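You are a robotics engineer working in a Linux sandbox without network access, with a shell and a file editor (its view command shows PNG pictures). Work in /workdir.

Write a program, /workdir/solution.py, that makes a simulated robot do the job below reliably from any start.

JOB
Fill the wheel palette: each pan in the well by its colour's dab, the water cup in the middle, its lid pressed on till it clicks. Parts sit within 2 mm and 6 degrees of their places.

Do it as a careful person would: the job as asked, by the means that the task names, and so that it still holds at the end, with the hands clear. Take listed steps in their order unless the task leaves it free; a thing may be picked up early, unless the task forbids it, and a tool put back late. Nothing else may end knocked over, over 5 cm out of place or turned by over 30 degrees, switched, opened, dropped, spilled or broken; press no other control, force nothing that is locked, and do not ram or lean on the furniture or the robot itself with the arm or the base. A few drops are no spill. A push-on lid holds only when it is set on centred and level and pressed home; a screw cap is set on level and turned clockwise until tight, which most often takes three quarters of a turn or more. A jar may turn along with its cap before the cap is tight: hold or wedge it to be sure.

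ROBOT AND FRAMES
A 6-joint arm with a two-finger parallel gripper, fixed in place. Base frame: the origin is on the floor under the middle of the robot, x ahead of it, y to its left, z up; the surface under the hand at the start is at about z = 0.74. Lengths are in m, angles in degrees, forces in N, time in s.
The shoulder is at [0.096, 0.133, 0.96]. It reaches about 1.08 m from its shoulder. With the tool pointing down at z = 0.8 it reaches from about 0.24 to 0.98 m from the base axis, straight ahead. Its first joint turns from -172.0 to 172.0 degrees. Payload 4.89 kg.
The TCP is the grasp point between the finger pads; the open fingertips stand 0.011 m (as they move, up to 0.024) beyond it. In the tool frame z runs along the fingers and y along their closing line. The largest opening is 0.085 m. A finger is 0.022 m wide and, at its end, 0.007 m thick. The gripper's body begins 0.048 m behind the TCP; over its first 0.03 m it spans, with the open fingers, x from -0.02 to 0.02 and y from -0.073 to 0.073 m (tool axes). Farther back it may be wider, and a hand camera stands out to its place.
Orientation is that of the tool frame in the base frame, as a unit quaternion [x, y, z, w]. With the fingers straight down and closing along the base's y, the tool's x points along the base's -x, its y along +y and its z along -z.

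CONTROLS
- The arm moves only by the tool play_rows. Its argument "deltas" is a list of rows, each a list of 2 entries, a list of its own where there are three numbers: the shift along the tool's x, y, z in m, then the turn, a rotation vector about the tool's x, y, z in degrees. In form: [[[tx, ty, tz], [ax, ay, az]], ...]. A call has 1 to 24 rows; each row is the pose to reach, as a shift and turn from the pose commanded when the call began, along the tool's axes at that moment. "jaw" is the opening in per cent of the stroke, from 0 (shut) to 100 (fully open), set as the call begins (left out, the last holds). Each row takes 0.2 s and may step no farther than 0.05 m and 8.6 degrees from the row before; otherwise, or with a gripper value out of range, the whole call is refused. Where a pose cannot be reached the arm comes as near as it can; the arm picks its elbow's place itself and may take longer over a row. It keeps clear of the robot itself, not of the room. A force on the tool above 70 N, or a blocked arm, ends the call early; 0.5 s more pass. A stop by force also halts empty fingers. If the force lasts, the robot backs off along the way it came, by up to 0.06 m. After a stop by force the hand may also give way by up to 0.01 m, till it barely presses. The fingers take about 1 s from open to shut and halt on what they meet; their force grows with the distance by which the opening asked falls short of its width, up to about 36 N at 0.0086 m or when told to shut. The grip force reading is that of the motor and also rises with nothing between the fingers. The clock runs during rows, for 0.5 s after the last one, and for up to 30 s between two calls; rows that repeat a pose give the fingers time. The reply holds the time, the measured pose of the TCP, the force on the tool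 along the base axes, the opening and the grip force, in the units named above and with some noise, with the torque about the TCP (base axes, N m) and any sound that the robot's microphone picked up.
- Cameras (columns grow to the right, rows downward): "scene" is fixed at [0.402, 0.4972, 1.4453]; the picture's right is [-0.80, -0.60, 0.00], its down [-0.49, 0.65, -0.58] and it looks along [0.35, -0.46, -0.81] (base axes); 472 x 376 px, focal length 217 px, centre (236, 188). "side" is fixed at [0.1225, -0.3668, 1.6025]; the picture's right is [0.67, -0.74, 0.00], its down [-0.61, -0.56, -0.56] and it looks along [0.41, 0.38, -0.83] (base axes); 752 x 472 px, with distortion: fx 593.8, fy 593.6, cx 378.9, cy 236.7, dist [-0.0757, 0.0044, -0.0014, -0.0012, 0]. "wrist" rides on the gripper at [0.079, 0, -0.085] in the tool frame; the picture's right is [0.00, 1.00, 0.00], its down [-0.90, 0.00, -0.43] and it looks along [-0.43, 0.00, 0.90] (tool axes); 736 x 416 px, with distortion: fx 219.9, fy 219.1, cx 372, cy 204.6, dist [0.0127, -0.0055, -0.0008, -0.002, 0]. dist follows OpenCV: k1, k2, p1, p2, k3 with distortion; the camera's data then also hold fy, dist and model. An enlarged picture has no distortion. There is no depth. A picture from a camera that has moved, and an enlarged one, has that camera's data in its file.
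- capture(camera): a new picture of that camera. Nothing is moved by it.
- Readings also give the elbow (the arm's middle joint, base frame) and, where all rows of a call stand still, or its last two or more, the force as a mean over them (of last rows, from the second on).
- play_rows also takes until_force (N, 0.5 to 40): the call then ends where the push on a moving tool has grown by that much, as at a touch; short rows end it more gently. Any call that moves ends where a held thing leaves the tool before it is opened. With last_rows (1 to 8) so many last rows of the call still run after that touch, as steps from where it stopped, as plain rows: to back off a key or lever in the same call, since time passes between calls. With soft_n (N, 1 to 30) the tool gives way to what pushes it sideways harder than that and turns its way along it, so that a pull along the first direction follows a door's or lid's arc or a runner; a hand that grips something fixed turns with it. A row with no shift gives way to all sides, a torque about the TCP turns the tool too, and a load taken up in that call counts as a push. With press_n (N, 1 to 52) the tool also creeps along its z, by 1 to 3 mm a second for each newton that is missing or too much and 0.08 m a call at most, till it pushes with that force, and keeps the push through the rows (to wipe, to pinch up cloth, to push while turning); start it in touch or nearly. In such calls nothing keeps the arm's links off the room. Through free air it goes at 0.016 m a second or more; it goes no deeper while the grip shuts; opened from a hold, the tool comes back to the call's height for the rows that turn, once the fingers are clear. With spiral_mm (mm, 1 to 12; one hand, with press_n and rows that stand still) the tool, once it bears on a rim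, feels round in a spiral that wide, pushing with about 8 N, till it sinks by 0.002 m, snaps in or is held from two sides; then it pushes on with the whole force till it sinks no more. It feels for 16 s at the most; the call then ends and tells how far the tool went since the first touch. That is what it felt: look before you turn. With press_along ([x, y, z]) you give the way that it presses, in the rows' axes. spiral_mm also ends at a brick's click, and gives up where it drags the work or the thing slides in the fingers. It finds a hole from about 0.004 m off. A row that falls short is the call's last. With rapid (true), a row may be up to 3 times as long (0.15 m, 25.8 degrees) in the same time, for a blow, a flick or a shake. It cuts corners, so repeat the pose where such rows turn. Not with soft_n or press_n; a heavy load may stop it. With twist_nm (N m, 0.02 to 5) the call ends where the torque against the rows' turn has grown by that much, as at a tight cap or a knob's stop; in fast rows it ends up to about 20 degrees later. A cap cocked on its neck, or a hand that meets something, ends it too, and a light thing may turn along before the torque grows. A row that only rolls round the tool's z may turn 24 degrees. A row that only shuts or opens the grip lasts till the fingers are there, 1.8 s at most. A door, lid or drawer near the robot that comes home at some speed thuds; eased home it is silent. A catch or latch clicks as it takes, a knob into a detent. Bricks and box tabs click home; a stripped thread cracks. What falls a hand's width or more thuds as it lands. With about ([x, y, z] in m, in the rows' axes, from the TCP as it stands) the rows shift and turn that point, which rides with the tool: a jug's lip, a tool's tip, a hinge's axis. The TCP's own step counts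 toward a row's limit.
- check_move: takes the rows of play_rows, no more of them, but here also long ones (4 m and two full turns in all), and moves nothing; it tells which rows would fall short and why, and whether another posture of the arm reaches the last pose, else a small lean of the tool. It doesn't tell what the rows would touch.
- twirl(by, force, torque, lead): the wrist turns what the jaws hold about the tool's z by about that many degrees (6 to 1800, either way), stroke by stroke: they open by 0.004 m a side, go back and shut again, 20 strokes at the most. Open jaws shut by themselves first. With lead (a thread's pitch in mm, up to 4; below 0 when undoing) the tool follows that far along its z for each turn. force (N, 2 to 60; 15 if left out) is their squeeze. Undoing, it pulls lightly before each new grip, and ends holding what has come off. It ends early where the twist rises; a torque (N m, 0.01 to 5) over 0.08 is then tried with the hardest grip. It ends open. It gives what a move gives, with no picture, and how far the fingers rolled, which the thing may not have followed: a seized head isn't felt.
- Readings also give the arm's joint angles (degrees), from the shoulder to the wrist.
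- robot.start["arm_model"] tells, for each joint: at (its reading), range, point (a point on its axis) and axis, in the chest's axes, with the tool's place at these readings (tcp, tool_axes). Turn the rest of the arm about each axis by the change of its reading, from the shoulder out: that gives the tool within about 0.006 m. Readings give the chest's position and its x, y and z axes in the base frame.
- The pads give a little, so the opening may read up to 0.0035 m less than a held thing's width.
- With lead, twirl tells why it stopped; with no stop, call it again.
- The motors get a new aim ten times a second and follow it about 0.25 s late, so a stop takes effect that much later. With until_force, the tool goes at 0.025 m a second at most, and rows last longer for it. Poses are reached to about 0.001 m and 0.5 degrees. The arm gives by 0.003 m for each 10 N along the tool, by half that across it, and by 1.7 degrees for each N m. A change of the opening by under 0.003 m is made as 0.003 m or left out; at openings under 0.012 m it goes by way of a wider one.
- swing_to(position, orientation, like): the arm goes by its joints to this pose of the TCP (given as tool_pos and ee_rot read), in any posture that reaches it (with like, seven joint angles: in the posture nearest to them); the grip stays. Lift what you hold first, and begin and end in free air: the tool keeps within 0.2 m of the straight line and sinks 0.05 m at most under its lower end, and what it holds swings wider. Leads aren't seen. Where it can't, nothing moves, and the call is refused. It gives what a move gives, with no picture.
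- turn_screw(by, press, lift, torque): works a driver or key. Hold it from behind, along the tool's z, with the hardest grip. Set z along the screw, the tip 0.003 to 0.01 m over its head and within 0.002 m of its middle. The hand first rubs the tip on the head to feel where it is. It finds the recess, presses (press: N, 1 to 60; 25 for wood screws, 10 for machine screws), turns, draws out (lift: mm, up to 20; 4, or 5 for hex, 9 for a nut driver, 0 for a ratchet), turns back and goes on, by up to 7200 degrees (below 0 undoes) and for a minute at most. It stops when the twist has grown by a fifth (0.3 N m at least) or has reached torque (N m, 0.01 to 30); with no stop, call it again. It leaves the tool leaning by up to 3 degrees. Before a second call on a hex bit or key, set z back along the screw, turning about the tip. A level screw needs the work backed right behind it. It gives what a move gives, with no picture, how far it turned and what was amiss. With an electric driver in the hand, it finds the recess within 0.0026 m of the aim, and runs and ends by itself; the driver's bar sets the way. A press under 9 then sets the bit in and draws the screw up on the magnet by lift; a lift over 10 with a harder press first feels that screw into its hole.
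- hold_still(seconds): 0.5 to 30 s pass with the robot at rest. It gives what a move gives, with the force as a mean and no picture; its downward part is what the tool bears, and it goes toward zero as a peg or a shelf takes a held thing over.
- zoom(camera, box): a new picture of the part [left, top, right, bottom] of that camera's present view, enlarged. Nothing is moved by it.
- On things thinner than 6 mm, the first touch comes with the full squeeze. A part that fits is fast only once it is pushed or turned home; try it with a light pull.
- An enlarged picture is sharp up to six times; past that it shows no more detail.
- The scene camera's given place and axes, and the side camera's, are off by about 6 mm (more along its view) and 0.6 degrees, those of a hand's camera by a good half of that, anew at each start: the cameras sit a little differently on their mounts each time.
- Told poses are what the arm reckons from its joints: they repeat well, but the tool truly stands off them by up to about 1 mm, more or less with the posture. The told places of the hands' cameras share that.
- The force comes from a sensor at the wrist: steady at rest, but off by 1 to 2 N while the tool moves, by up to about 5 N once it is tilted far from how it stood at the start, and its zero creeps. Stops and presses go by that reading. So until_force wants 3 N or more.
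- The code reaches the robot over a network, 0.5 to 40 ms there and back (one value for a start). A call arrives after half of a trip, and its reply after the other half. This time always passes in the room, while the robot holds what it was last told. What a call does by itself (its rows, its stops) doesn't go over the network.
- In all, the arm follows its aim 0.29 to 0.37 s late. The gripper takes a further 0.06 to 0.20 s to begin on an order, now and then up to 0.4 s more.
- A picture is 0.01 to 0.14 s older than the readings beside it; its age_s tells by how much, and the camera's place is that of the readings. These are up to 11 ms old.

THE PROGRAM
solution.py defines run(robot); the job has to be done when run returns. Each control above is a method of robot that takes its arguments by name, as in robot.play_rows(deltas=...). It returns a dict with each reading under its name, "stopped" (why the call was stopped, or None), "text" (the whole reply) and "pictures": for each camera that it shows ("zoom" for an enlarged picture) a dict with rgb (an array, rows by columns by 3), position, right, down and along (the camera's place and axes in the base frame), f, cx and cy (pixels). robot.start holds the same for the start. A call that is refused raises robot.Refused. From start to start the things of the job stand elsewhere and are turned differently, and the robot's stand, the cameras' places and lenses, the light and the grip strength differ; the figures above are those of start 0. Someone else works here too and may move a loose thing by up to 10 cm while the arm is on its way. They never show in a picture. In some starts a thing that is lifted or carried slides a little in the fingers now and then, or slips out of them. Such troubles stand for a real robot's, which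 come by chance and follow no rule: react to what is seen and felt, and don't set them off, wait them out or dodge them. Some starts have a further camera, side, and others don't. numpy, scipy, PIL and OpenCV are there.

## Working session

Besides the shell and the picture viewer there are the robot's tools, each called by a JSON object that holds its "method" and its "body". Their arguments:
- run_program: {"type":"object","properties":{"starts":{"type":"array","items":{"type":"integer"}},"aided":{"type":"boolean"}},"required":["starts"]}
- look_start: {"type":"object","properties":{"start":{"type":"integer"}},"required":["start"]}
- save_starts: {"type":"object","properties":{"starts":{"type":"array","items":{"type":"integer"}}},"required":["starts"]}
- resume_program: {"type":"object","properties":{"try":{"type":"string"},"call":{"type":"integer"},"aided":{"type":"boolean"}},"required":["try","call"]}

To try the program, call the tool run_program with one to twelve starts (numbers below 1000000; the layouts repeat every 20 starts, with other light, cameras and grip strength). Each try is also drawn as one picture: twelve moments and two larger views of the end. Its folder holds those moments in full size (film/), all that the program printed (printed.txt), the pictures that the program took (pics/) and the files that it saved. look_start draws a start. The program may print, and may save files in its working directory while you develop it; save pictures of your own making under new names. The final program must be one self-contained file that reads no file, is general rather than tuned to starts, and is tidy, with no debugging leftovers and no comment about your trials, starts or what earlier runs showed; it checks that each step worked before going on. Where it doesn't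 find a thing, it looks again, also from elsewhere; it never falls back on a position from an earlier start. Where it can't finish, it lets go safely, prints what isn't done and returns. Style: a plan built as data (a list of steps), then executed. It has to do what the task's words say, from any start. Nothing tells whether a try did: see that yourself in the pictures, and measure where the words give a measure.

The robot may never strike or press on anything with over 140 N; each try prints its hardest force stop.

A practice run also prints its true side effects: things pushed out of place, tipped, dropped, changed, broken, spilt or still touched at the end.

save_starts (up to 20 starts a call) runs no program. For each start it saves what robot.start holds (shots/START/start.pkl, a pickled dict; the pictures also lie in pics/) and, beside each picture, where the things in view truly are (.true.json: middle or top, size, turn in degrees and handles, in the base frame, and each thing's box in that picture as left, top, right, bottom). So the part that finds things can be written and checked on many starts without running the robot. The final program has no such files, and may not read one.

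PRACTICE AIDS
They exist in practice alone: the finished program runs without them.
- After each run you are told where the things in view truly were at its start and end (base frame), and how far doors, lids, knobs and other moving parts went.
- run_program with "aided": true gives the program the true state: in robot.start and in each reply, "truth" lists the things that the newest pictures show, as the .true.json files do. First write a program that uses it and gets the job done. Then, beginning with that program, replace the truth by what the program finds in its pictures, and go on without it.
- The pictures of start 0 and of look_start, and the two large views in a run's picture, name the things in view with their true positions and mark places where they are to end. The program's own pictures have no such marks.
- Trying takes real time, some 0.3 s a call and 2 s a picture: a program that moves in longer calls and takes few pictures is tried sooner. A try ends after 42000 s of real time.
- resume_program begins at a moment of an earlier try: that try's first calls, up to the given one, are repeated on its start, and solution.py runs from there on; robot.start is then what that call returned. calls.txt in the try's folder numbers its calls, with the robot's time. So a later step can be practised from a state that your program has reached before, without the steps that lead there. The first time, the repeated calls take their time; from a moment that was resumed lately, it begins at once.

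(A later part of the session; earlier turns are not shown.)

{"method": "run_program", "body": {"starts": [82,84,86,87,91,93,95,96,100,102,104,107], "aided": false}}

```text
start 82: the program ran to its end; ended at 506 s after 386 calls; force stops 0; side effects: none; picture: runs/033_start82/film.png
truly, at the start (base frame, m): red watercolour pan middle [0.564, 0.135, 0.754], turned 115.0 degrees; orange watercolour pan middle [0.534, -0.254, 0.754], turned 177.0 degrees; yellow watercolour pan middle [0.661, 0.252, 0.754], turned 22.0 degrees; green watercolour pan middle [0.513, -0.066, 0.751], turned 177.0 degrees; teal watercolour pan middle [0.653, 0.2, 0.754], turned -6.0 degrees; blue watercolour pan middle [0.587, 0.297, 0.751], turned 41.0 degrees; purple watercolour pan middle [0.601, -0.218, 0.754], turned 33.0 degrees; pink watercolour pan middle [0.574, 0.219, 0.754], turned 18.0 degrees; brown watercolour pan middle [0.727, 0.11, 0.754], turned -22.0 degrees; water cup middle [0.674, -0.184, 0.768], turned -90.0 degrees; cup lid middle [0.685, -0.264, 0.754], turned -132.0 degrees; wheel palette middle [0.639, -0.024, 0.754], turned -90.0 degrees; palette project board middle [0.644, -0.024, 0.744], turned -90.0 degrees; palette leaflet middle [0.906, -0.073, 0.873], turned -91.0 degrees
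truly, at the end (base frame, m): red watercolour pan middle [0.702, -0.024, 0.762], turned -180.0 degrees; orange watercolour pan middle [0.687, -0.064, 0.762], turned 140.0 degrees; yellow watercolour pan middle [0.65, -0.085, 0.762], turned -80.0 degrees; green watercolour pan middle [0.609, -0.077, 0.762], turned -120.0 degrees; teal watercolour pan middle [0.581, -0.045, 0.762], turned 20.0 degrees; blue watercolour pan middle [0.581, -0.003, 0.762], turned -20.0 degrees; purple watercolour pan middle [0.608, 0.029, 0.762], turned -60.0 degrees; pink watercolour pan middle [0.65, 0.038, 0.762], turned 80.0 degrees; brown watercolour pan middle [0.687, 0.016, 0.762], turned 40.0 degrees; water cup middle [0.64, -0.024, 0.776], turned -89.0 degrees; cup lid middle [0.64, -0.024, 0.792], turned -131.0 degrees; wheel palette middle [0.639, -0.024, 0.754], turned -90.0 degrees; palette project board middle [0.644, -0.024, 0.744], turned -90.0 degrees
The palette is filled and the lid is on.

start 84: the program ran to its end; ended at 558 s after 428 calls; force stops 0; side effects: none; picture: runs/033_start84/film.png
truly, at the start (base frame, m): red watercolour pan middle [0.676, 0.161, 0.754], turned -88.0 degrees; orange watercolour pan middle [0.764, -0.308, 0.754], turned 106.0 degrees; yellow watercolour pan middle [0.864, 0.278, 0.754], turned 5.0 degrees; green watercolour pan middle [0.696, -0.173, 0.754], turned -139.0 degrees; teal watercolour pan middle [0.846, 0.199, 0.754], turned -69.0 degrees; blue watercolour pan middle [0.724, 0.241, 0.754], turned 9.0 degrees; purple watercolour pan middle [0.724, -0.229, 0.754], turned -5.0 degrees; pink watercolour pan middle [0.693, 0.201, 0.754], turned 1.0 degrees; brown watercolour pan middle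 [0.856, 0.149, 0.754], turned 138.0 degrees; water cup middle [0.857, -0.18, 0.768], turned 134.0 degrees; cup lid middle [0.891, -0.26, 0.754], turned 40.0 degrees; wheel palette middle [0.789, -0.024, 0.754], turned -90.0 degrees; palette project board middle [0.794, -0.024, 0.744], turned -90.0 degrees
truly, at the end (base frame, m): red watercolour pan middle [0.851, -0.024, 0.762], turned 0.0 degrees; orange watercolour pan middle [0.837, -0.064, 0.762], turned 140.0 degrees; yellow watercolour pan middle [0.8, -0.085, 0.762], turned -80.0 degrees; green watercolour pan middle [0.759, -0.078, 0.762], turned -120.0 degrees; teal watercolour pan middle [0.731, -0.045, 0.762], turned 20.0 degrees; blue watercolour pan middle [0.731, -0.003, 0.762], turned -20.0 degrees; purple watercolour pan middle [0.759, 0.03, 0.762], turned -60.0 degrees; pink watercolour pan middle [0.8, 0.037, 0.762], turned 81.0 degrees; brown watercolour pan middle [0.837, 0.016, 0.762], turned -140.0 degrees; water cup middle [0.79, -0.024, 0.776], turned 160.0 degrees; cup lid middle [0.79, -0.024, 0.792], turned 41.0 degrees; wheel palette middle [0.789, -0.024, 0.754], turned -90.0 degrees; palette project board middle [0.794, -0.024, 0.744], turned -90.0 degrees
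Setback in 'put the pink pan in its well': it has been moved.
The palette is filled and the lid is on.

start 86: the program ran to its end; ended at 534 s after 401 calls; force stops 0; side effects: none; picture: runs/033_start86/film.png
truly, at the start (base frame, m): red watercolour pan middle [0.595, 0.261, 0.746], turned 154.0 degrees; orange watercolour pan middle [0.711, -0.196, 0.746], turned 174.0 degrees; yellow watercolour pan middle [0.744, 0.391, 0.754], turned 2.0 degrees; green watercolour pan middle [0.645, -0.075, 0.754], turned 130.0 degrees; teal watercolour pan middle [0.753, 0.343, 0.754], turned -154.0 degrees; blue watercolour pan middle [0.61, 0.335, 0.75], turned -48.0 degrees; purple watercolour pan middle [0.711, -0.137, 0.754], turned 108.0 degrees; pink watercolour pan middle [0.674, 0.331, 0.754], turned 2.0 degrees; brown watercolour pan middle [0.744, 0.271, 0.754], turned -1.0 degrees; water cup middle [0.804, -0.031, 0.768], turned -176.0 degrees; cup lid middle [0.855, -0.181, 0.751], turned -97.0 degrees; wheel palette middle [0.739, 0.126, 0.754], turned -90.0 degrees; palette project board middle [0.744, 0.126, 0.744], turned -90.0 degrees
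truly, at the end (base frame, m): red watercolour pan middle [0.801, 0.126, 0.762], turned -180.0 degrees; orange watercolour pan middle [0.787, 0.086, 0.762], turned 140.0 degrees; yellow watercolour pan middle [0.75, 0.065, 0.762], turned -80.0 degrees; green watercolour pan middle [0.709, 0.072, 0.762], turned -120.0 degrees; teal watercolour pan middle [0.681, 0.105, 0.762], turned -160.0 degrees; blue watercolour pan middle [0.681, 0.147, 0.762], turned -20.0 degrees; purple watercolour pan middle [0.708, 0.179, 0.762], turned 120.0 degrees; pink watercolour pan middle [0.75, 0.187, 0.762], turned 80.0 degrees; brown watercolour pan middle [0.787, 0.166, 0.762], turned 40.0 degrees; water cup middle [0.74, 0.126, 0.776], turned -176.0 degrees; cup lid middle [0.74, 0.126, 0.792], turned -66.0 degrees; wheel palette middle [0.739, 0.126, 0.754], turned -90.0 degrees; palette project board middle [0.744, 0.126, 0.744], turned -90.0 degrees
The palette is filled and the lid is on.

start 87: the program ran to its end; ended at 524 s after 409 calls; force stops 0; side effects: none; picture: runs/033_start87/film.png
truly, at the start (base frame, m): red watercolour pan middle [0.575, 0.198, 0.754], turned -2.0 degrees; orange watercolour pan middle [0.545, -0.28, 0.754], turned 86.0 degrees; yellow watercolour pan middle [0.699, 0.342, 0.752], turned 64.0 degrees; green watercolour pan middle [0.574, -0.119, 0.754], turned 9.0 degrees; teal watercolour pan middle [0.661, 0.242, 0.754], turned 93.0 degrees; blue watercolour pan middle [0.623, 0.312, 0.754], turned -16.0 degrees; purple watercolour pan middle [0.542, -0.177, 0.754], turned 30.0 degrees; pink watercolour pan middle [0.574, 0.231, 0.754], turned 2.0 degrees; brown watercolour pan middle [0.752, 0.19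, 0.754], turned -105.0 degrees; water cup middle [0.701, -0.125, 0.768], turned 9.0 degrees; cup lid middle [0.677, -0.272, 0.754], turned 63.0 degrees
truly, at the end (base frame, m): red watercolour pan middle [0.701, 0.027, 0.762], turned -180.0 degrees; orange watercolour pan middle [0.687, -0.013, 0.762], turned -40.0 degrees; yellow watercolour pan middle [0.65, -0.035, 0.762], turned -80.0 degrees; green watercolour pan middle [0.608, -0.027, 0.762], turned 60.0 degrees; teal watercolour pan middle [0.581, 0.005, 0.762], turned -160.0 degrees; blue watercolour pan middle [0.58, 0.047, 0.762], turned -20.0 degrees; purple watercolour pan middle [0.608, 0.08, 0.762], turned -60.0 degrees; pink watercolour pan middle [0.65, 0.087, 0.762], turned 80.0 degrees; brown watercolour pan middle [0.687, 0.066, 0.762], turned -140.0 degrees; water cup middle [0.639, 0.026, 0.776], turned 8.0 degrees; cup lid middle [0.639, 0.026, 0.792], turned 63.0 degrees; wheel palette middle [0.639, 0.026, 0.754], turned -90.0 degrees; palette project board middle [0.644, 0.026, 0.744], turned -90.0 degrees; palette leaflet middle [0.888, -0.035, 0.873], turned -90.0 degrees
The palette is filled and the lid is on.

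start 91: the program ran to its end; ended at 534 s after 419 calls; force stops 0; side effects: none; picture: runs/033_start91/film.png
truly, at the start (base frame, m): red watercolour pan middle [0.535, 0.104, 0.754], turned 101.0 degrees; orange watercolour pan middle [0.529, -0.299, 0.754], turned 142.0 degrees; yellow watercolour pan middle [0.71, 0.207, 0.754], turned -47.0 degrees; green watercolour pan middle [0.556, -0.161, 0.754], turned -146.0 degrees; teal watercolour pan middle [0.644, 0.181, 0.754], turned 8.0 degrees; blue watercolour pan middle [0.565, 0.278, 0.754], turned -162.0 degrees; purple watercolour pan middle [0.558, -0.235, 0.754], turned -121.0 degrees; pink watercolour pan middle [0.574, 0.181, 0.754], turned 2.0 degrees; brown watercolour pan middle [0.622, 0.124, 0.754], turned -148.0 degrees; water cup middle [0.729, -0.206, 0.768], turned -120.0 degrees; cup lid middle [0.717, -0.348, 0.751], turned 63.0 degrees; wheel palette middle [0.639, -0.024, 0.754], turned -90.0 degrees; palette project board middle [0.644, -0.024, 0.744], turned -90.0 degrees
truly, at the end (base frame, m): red watercolour pan middle [0.702, -0.023, 0.762], turned 180.0 degrees; orange watercolour pan middle [0.687, -0.064, 0.762], turned 140.0 degrees; yellow watercolour pan middle [0.65, -0.085, 0.762], turned -80.0 degrees; green watercolour pan middle [0.608, -0.077, 0.762], turned -120.0 degrees; teal watercolour pan middle [0.581, -0.045, 0.762], turned 20.0 degrees; blue watercolour pan middle [0.581, -0.003, 0.762], turned 160.0 degrees; purple watercolour pan middle [0.608, 0.03, 0.762], turned 120.0 degrees; pink watercolour pan middle [0.65, 0.037, 0.762], turned 80.0 degrees; brown watercolour pan middle [0.687, 0.016, 0.762], turned -140.0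 degrees; water cup middle [0.64, -0.024, 0.776], turned -121.0 degrees; cup lid middle [0.64, -0.024, 0.792], turned 134.0 degrees; wheel palette middle [0.639, -0.024, 0.754], turned -90.0 degrees; palette project board middle [0.644, -0.024, 0.744], turned -90.0 degrees
Setback in 'put the yellow pan in its well': it has been moved.
The palette is filled and the lid is on.

start 93: the program ran to its end; ended at 953 s after 747 calls; force stops 0; side effects: none; picture: runs/033_start93/film.png
truly, at the start (base frame, m): red watercolour pan middle [0.531, 0.138, 0.754], turned 137.0 degrees; orange watercolour pan middle [0.584, -0.303, 0.754], turned 132.0 degrees; yellow watercolour pan middle [0.727, 0.261, 0.754], turned -119.0 degrees; green watercolour pan middle [0.591, -0.152, 0.754], turned -169.0 degrees; teal watercolour pan middle [0.677, 0.176, 0.754], turned 78.0 degrees; blue watercolour pan middle [0.614, 0.247, 0.754], turned 80.0 degrees; purple watercolour pan middle [0.57, -0.217, 0.754], turned 98.0 degrees; pink watercolour pan middle [0.53, 0.271, 0.754], turned -121.0 degrees; brown watercolour pan middle [0.644, 0.121, 0.754], turned -1.0 degrees; water cup middle [0.704, -0.202, 0.768], turned 14.0 degrees; cup lid middle [0.69, -0.341, 0.752], turned 121.0 degrees; wheel palette middle [0.639, -0.024, 0.754], turned -90.0 degrees; palette project board middle [0.644, -0.024, 0.744], turned -90.0 degrees; palette leaflet middle [0.884, 0.009, 0.873], turned -89.0 degrees
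truly, at the end (base frame, m): red watercolour pan middle [0.712, -0.026, 0.762], turned 180.0 degrees; orange watercolour pan middle [0.697, -0.066, 0.762], turned 140.0 degrees; yellow watercolour pan middle [0.66, -0.087, 0.762], turned 100.0 degrees; green watercolour pan middle [0.619, -0.08, 0.762], turned -120.0 degrees; teal watercolour pan middle [0.591, -0.048, 0.762], turned 20.0 degrees; blue watercolour pan middle [0.591, -0.005, 0.762], turned -20.0 degrees; purple watercolour pan middle [0.619, 0.027, 0.762], turned 120.0 degrees; pink watercolour pan middle [0.661, 0.035, 0.762], turned -100.0 degrees; brown watercolour pan middle [0.698, 0.014, 0.762], turned 40.0 degrees; water cup middle [0.65, -0.027, 0.776], turned 24.0 degrees; cup lid middle [0.65, -0.027, 0.792], turned -139.0 degrees; wheel palette middle [0.65, -0.026, 0.754], turned -90.0 degrees; palette project board middle [0.647, -0.025, 0.744], turned -90.0 degrees; palette leaflet middle [0.884, 0.009, 0.873], turned -89.0 degrees
Setback in 'check the whole palette': out of place: lid.
Setback in 'press the lid on the cup': it doesn't sit in its place.
Setback in 'press the lid on the cup': it doesn't sit in its place.
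Setback in 'press the lid on the cup': it doesn't sit in its place.
Setback in 'press the lid on the cup': it doesn't sit in its place.
Setback in 'press the lid on the cup': it doesn't sit in its place.
Setback in 'press the lid on the cup': it doesn't sit in its place.
Setback in 'press the lid on the cup': it doesn't sit in its place.
Setback in 'press the lid on the cup': it doesn't sit in its place.
Not done: press the lid on the cup.

start 95: the program ran to its end; ended at 929 s after 723 calls; force stops 0; side effects: none; picture: runs/033_start95/film.png
truly, at the start (base frame, m): red watercolour pan middle [0.525, 0.106, 0.754], turned -141.0 degrees; orange watercolour pan middle [0.572, -0.317, 0.754], turned -177.0 degrees; yellow watercolour pan middle [0.687, 0.298, 0.746], turned 173.0 degrees; green watercolour pan middle [0.608, -0.176, 0.754], turned -11.0 degrees; teal watercolour pan middle [0.644, 0.181, 0.754], turned 8.0 degrees; blue watercolour pan middle [0.545, 0.231, 0.754], turned 162.0 degrees; purple watercolour pan middle [0.552, -0.221, 0.754], turned -59.0 degrees; pink watercolour pan middle [0.574, 0.181, 0.754], turned 2.0 degrees; brown watercolour pan middle [0.695, 0.155, 0.754], turned -44.0 degrees; water cup middle [0.711, -0.169, 0.768], turned -32.0 degrees; cup lid middle [0.72, -0.268, 0.754], turned -8.0 degrees; wheel palette middle [0.639, -0.024, 0.754], turned -90.0 degrees; palette project board middle [0.644, -0.024, 0.744], turned -90.0 degrees; palette leaflet middle [0.901, -0.06, 0.873], turned -96.0 degrees
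truly, at the end (base frame, m): red watercolour pan middle [0.712, -0.027, 0.762], turned -180.0 degrees; orange watercolour pan middle [0.697, -0.067, 0.762], turned 140.0 degrees; yellow watercolour pan middle [0.66, -0.089, 0.762], turned 100.0 degrees; green watercolour pan middle [0.619, -0.081, 0.762], turned 60.0 degrees; teal watercolour pan middle [0.592, -0.049, 0.762], turned 20.0 degrees; blue watercolour pan middle [0.591, -0.006, 0.762], turned 160.0 degrees; purple watercolour pan middle [0.619, 0.026, 0.762], turned -60.0 degrees; pink watercolour pan middle [0.661, 0.034, 0.762], turned 80.0 degrees; brown watercolour pan middle [0.698, 0.013, 0.762], turned 40.0 degrees; water cup middle [0.65, -0.027, 0.776], turned -32.0 degrees; cup lid middle [0.65, -0.027, 0.792], turned -7.0 degrees; wheel palette middle [0.65, -0.027, 0.754], turned -90.0 degrees; palette project board middle [0.647, -0.025, 0.744], turned -90.0 degrees
Setback in 'press the lid on the cup': it doesn't sit in its place.
Setback in 'press the lid on the cup': it doesn't sit in its place.
Setback in 'press the lid on the cup': it doesn't sit in its place.
Setback in 'press the lid on the cup': it doesn't sit in its place.
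Setback in 'press the lid on the cup': it doesn't sit in its place.
Setback in 'press the lid on the cup': it doesn't sit in its place.
Setback in 'press the lid on the cup': it doesn't sit in its place.
Setback in 'press the lid on the cup': it doesn't sit in its place.
Setback in 'press the lid on the cup': it doesn't sit in its place.
Not done: press the lid on the cup.

start 96: the program ran to its end; ended at 497 s after 386 calls; force stops 0; side effects: none; picture: runs/033_start96/film.png
truly, at the start (base frame, m): red watercolour pan middle [0.494, 0.221, 0.754], turned -36.0 degrees; orange watercolour pan middle [0.479, -0.229, 0.754], turned 147.0 degrees; yellow watercolour pan middle [0.664, 0.355, 0.754], turned 157.0 degrees; green watercolour pan middle [0.524, -0.069, 0.754], turned 9.0 degrees; teal watercolour pan middle [0.594, 0.281, 0.754], turned 8.0 degrees; blue watercolour pan middle [0.509, 0.35, 0.754], turned -161.0 degrees; purple watercolour pan middle [0.486, -0.147, 0.754], turned 45.0 degrees; pink watercolour pan middle [0.548, 0.296, 0.754], turned 70.0 degrees; brown watercolour pan middle [0.645, 0.255, 0.754], turned 95.0 degrees; water cup middle [0.683, -0.086, 0.768], turned -179.0 degrees; cup lid middle [0.575, -0.216, 0.754], turned 139.0 degrees; painting cloth middle [0.611, 0.557, 0.76], its own corners [[0.593, 0.554, 0.741], [0.552, 0.476, 0.747], [0.656, 0.527, 0.741], [0.705, 0.663, 0.758]], 29% lying open; wheel palette middle [0.589, 0.076, 0.754], turned -90.0 degrees; palette project board middle [0.594, 0.076, 0.744], turned -90.0 degrees
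truly, at the end (base frame, m): red watercolour pan middle [0.651, 0.076, 0.762], turned 0.0 degrees; orange watercolour pan middle [0.636, 0.036, 0.762], turned 140.0 degrees; yellow watercolour pan middle [0.6, 0.015, 0.762], turned 100.0 degrees; green watercolour pan middle [0.558, 0.023, 0.762], turned 60.0 degrees; teal watercolour pan middle [0.531, 0.055, 0.762], turned 20.0 degrees; blue watercolour pan middle [0.53, 0.097, 0.762], turned 160.0 degrees; purple watercolour pan middle [0.558, 0.13, 0.762], turned -60.0 degrees; pink watercolour pan middle [0.6, 0.137, 0.762], turned 80.0 degrees; brown watercolour pan middle [0.637, 0.116, 0.762], turned -140.0 degrees; water cup middle [0.59, 0.076, 0.776], turned -179.0 degrees; cup lid middle [0.59, 0.076, 0.792], turned 139.0 degrees; wheel palette middle [0.589, 0.076, 0.754], turned -90.0 degrees; palette project board middle [0.594, 0.076, 0.744], turned -90.0 degrees; palette leaflet middle [0.841, 0.019, 0.873], turned -89.0 degrees
The palette is filled and the lid is on.

start 100: the program ran to its end; ended at 523 s after 412 calls; force stops 0; side effects: none; picture: runs/033_start100/film.png
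truly, at the start (base frame, m): red watercolour pan middle [0.443, 0.013, 0.746], turned -48.0 degrees; orange watercolour pan middle [0.52, -0.291, 0.752], turned 119.0 degrees; yellow watercolour pan middle [0.58, 0.315, 0.754], turned 45.0 degrees; green watercolour pan middle [0.55, -0.123, 0.754], turned -178.0 degrees; teal watercolour pan middle [0.594, 0.231, 0.754], turned 8.0 degrees; blue watercolour pan middle [0.492, 0.282, 0.754], turned 126.0 degrees; purple watercolour pan middle [0.491, -0.146, 0.754], turned -33.0 degrees; pink watercolour pan middle [0.524, 0.231, 0.754], turned 2.0 degrees; brown watercolour pan middle [0.594, 0.171, 0.754], turned -1.0 degrees; water cup middle [0.641, -0.125, 0.768], turned -108.0 degrees; cup lid middle [0.637, -0.287, 0.753], turned 93.0 degrees
truly, at the end (base frame, m): red watercolour pan middle [0.651, 0.026, 0.762], turned 0.0 degrees; orange watercolour pan middle [0.636, -0.014, 0.762], turned 140.0 degrees; yellow watercolour pan middle [0.6, -0.035, 0.762], turned -80.0 degrees; green watercolour pan middle [0.558, -0.027, 0.762], turned -120.0 degrees; teal watercolour pan middle [0.531, 0.005, 0.762], turned 20.0 degrees; blue watercolour pan middle [0.531, 0.047, 0.762], turned 160.0 degrees; purple watercolour pan middle [0.559, 0.08, 0.762], turned -60.0 degrees; pink watercolour pan middle [0.6, 0.087, 0.762], turned 80.0 degrees; brown watercolour pan middle [0.637, 0.066, 0.762], turned 40.0 degrees; water cup middle [0.59, 0.026, 0.776], turned -107.0 degrees; cup lid middle [0.59, 0.026, 0.792], turned -177.0 degrees; wheel palette middle [0.589, 0.026, 0.754], turned -90.0 degrees; palette project board middle [0.594, 0.026, 0.744], turned -90.0 degrees; palette leaflet middle [0.854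, -0.042, 0.873], turned -91.0 degrees
Setback in 'put the pink pan in its well': it has been moved.
The palette is filled and the lid is on.

start 102: the program ran to its end; ended at 585 s after 455 calls; force stops 0; side effects: none; picture: runs/033_start102/film.png
truly, at the start (base frame, m): red watercolour pan middle [0.564, 0.135, 0.754], turned 115.0 degrees; orange watercolour pan middle [0.534, -0.254, 0.754], turned 177.0 degrees; yellow watercolour pan middle [0.661, 0.252, 0.754], turned 22.0 degrees; green watercolour pan middle [0.513, -0.066, 0.751], turned 176.0 degrees; teal watercolour pan middle [0.653, 0.2, 0.754], turned -6.0 degrees; blue watercolour pan middle [0.587, 0.297, 0.751], turned 40.0 degrees; purple watercolour pan middle [0.601, -0.218, 0.754], turned 33.0 degrees; pink watercolour pan middle [0.574, 0.219, 0.754], turned 18.0 degrees; brown watercolour pan middle [0.727, 0.11, 0.754], turned -22.0 degrees; water cup middle [0.674, -0.184, 0.768], turned -90.0 degrees; cup lid middle [0.685, -0.264, 0.754], turned -132.0 degrees; painting cloth middle [0.661, 0.457, 0.76], its own corners [[0.643, 0.454, 0.741], [0.602, 0.376, 0.747], [0.706, 0.427, 0.741], [0.756, 0.563, 0.758]], 29% lying open
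truly, at the end (base frame, m): red watercolour pan middle [0.701, -0.024, 0.762], turned 180.0 degrees; orange watercolour pan middle [0.687, -0.064, 0.762], turned 140.0 degrees; yellow watercolour pan middle [0.65, -0.086, 0.762], turned -80.0 degrees; green watercolour pan middle [0.608, -0.078, 0.762], turned -120.0 degrees; teal watercolour pan middle [0.581, -0.046, 0.762], turned 20.0 degrees; blue watercolour pan middle [0.581, -0.003, 0.762], turned -20.0 degrees; purple watercolour pan middle [0.608, 0.029, 0.762], turned -60.0 degrees; pink watercolour pan middle [0.65, 0.037, 0.762], turned 80.0 degrees; brown watercolour pan middle [0.687, 0.016, 0.762], turned 40.0 degrees; water cup middle [0.64, -0.024, 0.776], turned -89.0 degrees; cup lid middle [0.64, -0.024, 0.792], turned -132.0 degrees; wheel palette middle [0.639, -0.024, 0.754], turned -90.0 degrees; palette project board middle [0.644, -0.024, 0.744], turned -90.0 degrees
Setback in 'put the yellow pan in its well': it isn't between the fingers.
Setback in 'put the red pan in its well': it isn't between the fingers.
The palette is filled and the lid is on.

start 104: the program ran to its end; ended at 562 s after 433 calls; force stops 0; side effects: none; picture: runs/033_start104/film.png
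truly, at the start (base frame, m): red watercolour pan middle [0.676, 0.161, 0.754], turned -88.0 degrees; orange watercolour pan middle [0.764, -0.308, 0.754], turned 106.0 degrees; yellow watercolour pan middle [0.864, 0.278, 0.754], turned 5.0 degrees; green watercolour pan middle [0.696, -0.173, 0.754], turned -139.0 degrees; teal watercolour pan middle [0.846, 0.199, 0.754], turned -69.0 degrees; blue watercolour pan middle [0.724, 0.241, 0.754], turned 9.0 degrees; purple watercolour pan middle [0.724, -0.229, 0.754], turned -5.0 degrees; pink watercolour pan middle [0.693, 0.201, 0.754], turned 1.0 degrees; brown watercolour pan middle [0.856, 0.149, 0.754], turned 138.0 degrees; water cup middle [0.857, -0.18, 0.768], turned 134.0 degrees; cup lid middle [0.891, -0.26, 0.754], turned 40.0 degrees; wheel palette middle [0.789, -0.024, 0.754], turned -90.0 degrees; palette project board middle [0.794, -0.024, 0.744], turned -90.0 degrees; painting cloth middle [0.811, 0.457, 0.76], its own corners [[0.793, 0.454, 0.741], [0.752, 0.376, 0.747], [0.856, 0.427, 0.741], [0.906, 0.563, 0.758]], 29% lying open
truly, at the end (base frame, m): red watercolour pan middle [0.851, -0.024, 0.762], turned 0.0 degrees; orange watercolour pan middle [0.837, -0.064, 0.762], turned 140.0 degrees; yellow watercolour pan middle [0.8, -0.085, 0.762], turned -80.0 degrees; green watercolour pan middle [0.759, -0.078, 0.762], turned -120.0 degrees; teal watercolour pan middle [0.731, -0.045, 0.762], turned 20.0 degrees; blue watercolour pan middle [0.731, -0.003, 0.762], turned -20.0 degrees; purple watercolour pan middle [0.758, 0.029, 0.762], turned -60.0 degrees; pink watercolour pan middle [0.8, 0.037, 0.762], turned 80.0 degrees; brown watercolour pan middle [0.837, 0.016, 0.762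], turned -140.0 degrees; water cup middle [0.79, -0.024, 0.776], turned 133.0 degrees; cup lid middle [0.79, -0.024, 0.792], turned 41.0 degrees; wheel palette middle [0.789, -0.024, 0.754], turned -90.0 degrees; palette project board middle [0.794, -0.024, 0.744], turned -90.0 degrees
Setback in 'put the brown pan in its well': it has been moved.
The palette is filled and the lid is on.

start 107: the program ran to its end; ended at 581 s after 449 calls; force stops 0; side effects: none; picture: runs/033_start107/film.png
truly, at the start (base frame, m): red watercolour pan middle [0.575, 0.198, 0.754], turned -2.0 degrees; orange watercolour pan middle [0.545, -0.28, 0.754], turned 86.0 degrees; yellow watercolour pan middle [0.699, 0.341, 0.752], turned 64.0 degrees; green watercolour pan middle [0.574, -0.119, 0.754], turned 9.0 degrees; teal watercolour pan middle [0.661, 0.242, 0.754], turned 93.0 degrees; blue watercolour pan middle [0.623, 0.312, 0.754], turned -17.0 degrees; purple watercolour pan middle [0.542, -0.177, 0.754], turned 30.0 degrees; pink watercolour pan middle [0.574, 0.231, 0.754], turned 2.0 degrees; brown watercolour pan middle [0.752, 0.19, 0.754], turned -105.0 degrees; water cup middle [0.701, -0.125, 0.768], turned 9.0 degrees; cup lid middle [0.677, -0.272, 0.754], turned 63.0 degrees; wheel palette middle [0.639, 0.026, 0.754], turned -90.0 degrees; palette project board middle [0.644, 0.026, 0.744], turned -90.0 degrees
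truly, at the end (base frame, m): red watercolour pan middle [0.701, 0.026, 0.762], turned 180.0 degrees; orange watercolour pan middle [0.687, -0.014, 0.762], turned -40.0 degrees; yellow watercolour pan middle [0.65, -0.035, 0.762], turned -80.0 degrees; green watercolour pan middle [0.608, -0.028, 0.762], turned 60.0 degrees; teal watercolour pan middle [0.581, 0.005, 0.762], turned -159.0 degrees; blue watercolour pan middle [0.581, 0.047, 0.762], turned -20.0 degrees; purple watercolour pan middle [0.608, 0.079, 0.762], turned -60.0 degrees; pink watercolour pan middle [0.65, 0.087, 0.762], turned 80.0 degrees; brown watercolour pan middle [0.687, 0.066, 0.762], turned -140.0 degrees; water cup middle [0.64, 0.026, 0.776], turned 1.0 degrees; cup lid middle [0.64, 0.026, 0.792], turned 75.0 degrees; wheel palette middle [0.639, 0.026, 0.754], turned -90.0 degrees; palette project board middle [0.644, 0.026, 0.744], turned -90.0 degrees; palette leaflet middle [0.888, -0.035, 0.873], turned -91.0 degrees
Setback in 'put the orange pan in its well': it isn't between the fingers.
Setback in 'press the lid on the cup': it isn't between the fingers.
The palette is filled and the lid is on.
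```

```bash
cd /workdir && ls runs/033_start93 runs/033_start95 && ls runs/033_start93/pics | wc -l && cat runs/033_start93/printed.txt && sed -n 1,5p runs/033_start93/calls.txt && wc -l src/*.py && cat build.py && cat sheet.py
```

```text
runs/033_start93:
calls.txt
film
film.png
pics
printed.txt
solution.py

runs/033_start95:
calls.txt
film
film.png
pics
printed.txt
solution.py
498
Setback in 'check the whole palette': out of place: lid.
Setback in 'press the lid on the cup': it doesn't sit in its place.
Setback in 'press the lid on the cup': it doesn't sit in its place.
Setback in 'press the lid on the cup': it doesn't sit in its place.
Setback in 'press the lid on the cup': it doesn't sit in its place.
Setback in 'press the lid on the cup': it doesn't sit in its place.
Setback in 'press the lid on the cup': it doesn't sit in its place.
Setback in 'press the lid on the cup': it doesn't sit in its place.
Setback in 'press the lid on the cup': it doesn't sit in its place.
Not done: press the lid on the cup.
1 1.7 s play_rows
2 1.7 s zoom
3 4.0 s play_rows
4 4.0 s zoom
5 6.1 s play_rows
   41 src/00_head.py
   54 src/10_geometry.py
  214 src/20_view.py
  103 src/30_palette.py
  100 src/35_parts.py
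  132 src/37_overturned.py
  144 src/40_arm.py
   81 src/50_scene.py
  206 src/52_finder.py
  368 src/54_job.py
   58 src/60_plan.py
   79 src/90_dev.py
 1580 total
import glob,re,ast
s=''.join(open(f).read() for f in sorted(glob.glob('src/*.py')) if 'dev' not in f)
s=''.join(l for l in s.splitlines(True) if not re.match(r'\s*note\(',l)).rstrip()+'\n'
ast.parse(s); assert 'note(' not in s
open('solution.py','w').write(s)
print(len(s.splitlines()),'lines; longest',max(map(len,s.splitlines())))
t=ast.parse(s)
names={n.id for n in ast.walk(t) if isinstance(n,ast.Name) and isinstance(n.ctx,ast.Load)}|{n.attr for n in ast.walk(t) if isinstance(n,ast.Attribute) and isinstance(n.ctx,ast.Load)}
for n in ast.walk(t):
    if isinstance(n,(ast.FunctionDef,ast.ClassDef)) and n.name not in names and n.name not in('run','__init__'): print('unused def',n.name)
    if isinstance(n,(ast.Import,ast.ImportFrom)):
        for a in n.names:
            if (a.asname or a.name) not in names: print('unused import',a.name)
    if isinstance(n,ast.FunctionDef):
        st={m.id for m in ast.walk(n) if isinstance(m,ast.Name) and isinstance(m.ctx,ast.Store)}|{a.arg for a in n.args.args}
        ld={m.id for m in ast.walk(n) if isinstance(m,ast.Name) and isinstance(m.ctx,ast.Load)}
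        if st-ld-{'_'}: print('unused in',n.name,st-ld-{'_'})
for n in t.body:
    if isinstance(n,ast.Assign):
        for m in ast.walk(n.targets[0]):
            if isinstance(m,ast.Name) and m.id not in names: print('unused const',m.id)
import sys,glob,cv2,numpy as np,json
r,a,b=sys.argv[1],int(sys.argv[2]),int(sys.argv[3]); cols=int(sys.argv[4]) if len(sys.argv)>4 else 4
ims=[]
for f in sorted(glob.glob(f'runs/{r}/pics/*_zoom.png')):
    k=int(f.split('/')[-1].split('_')[0])
    if a<=k<=b:
        im=cv2.imread(f); w=1440//cols; im=cv2.resize(im,(w,w*416//736),interpolation=cv2.INTER_AREA)
        p=json.load(open(f[:-3]+'json'))
        pos=p.get('position') or p.get('camera',{}).get('position')
        cv2.putText(im,f'{k} '+(' '.join(f'{v:.2f}' for v in pos) if pos else ''),(3,14),0,0.45,(255,0,255),1); ims.append(im)
while len(ims)%cols: ims.append(ims[0]*0)
cv2.imwrite('v/sheet.png',np.vstack([np.hstack(ims[i:i+cols]) for i in range(0,len(ims),cols)]))
```

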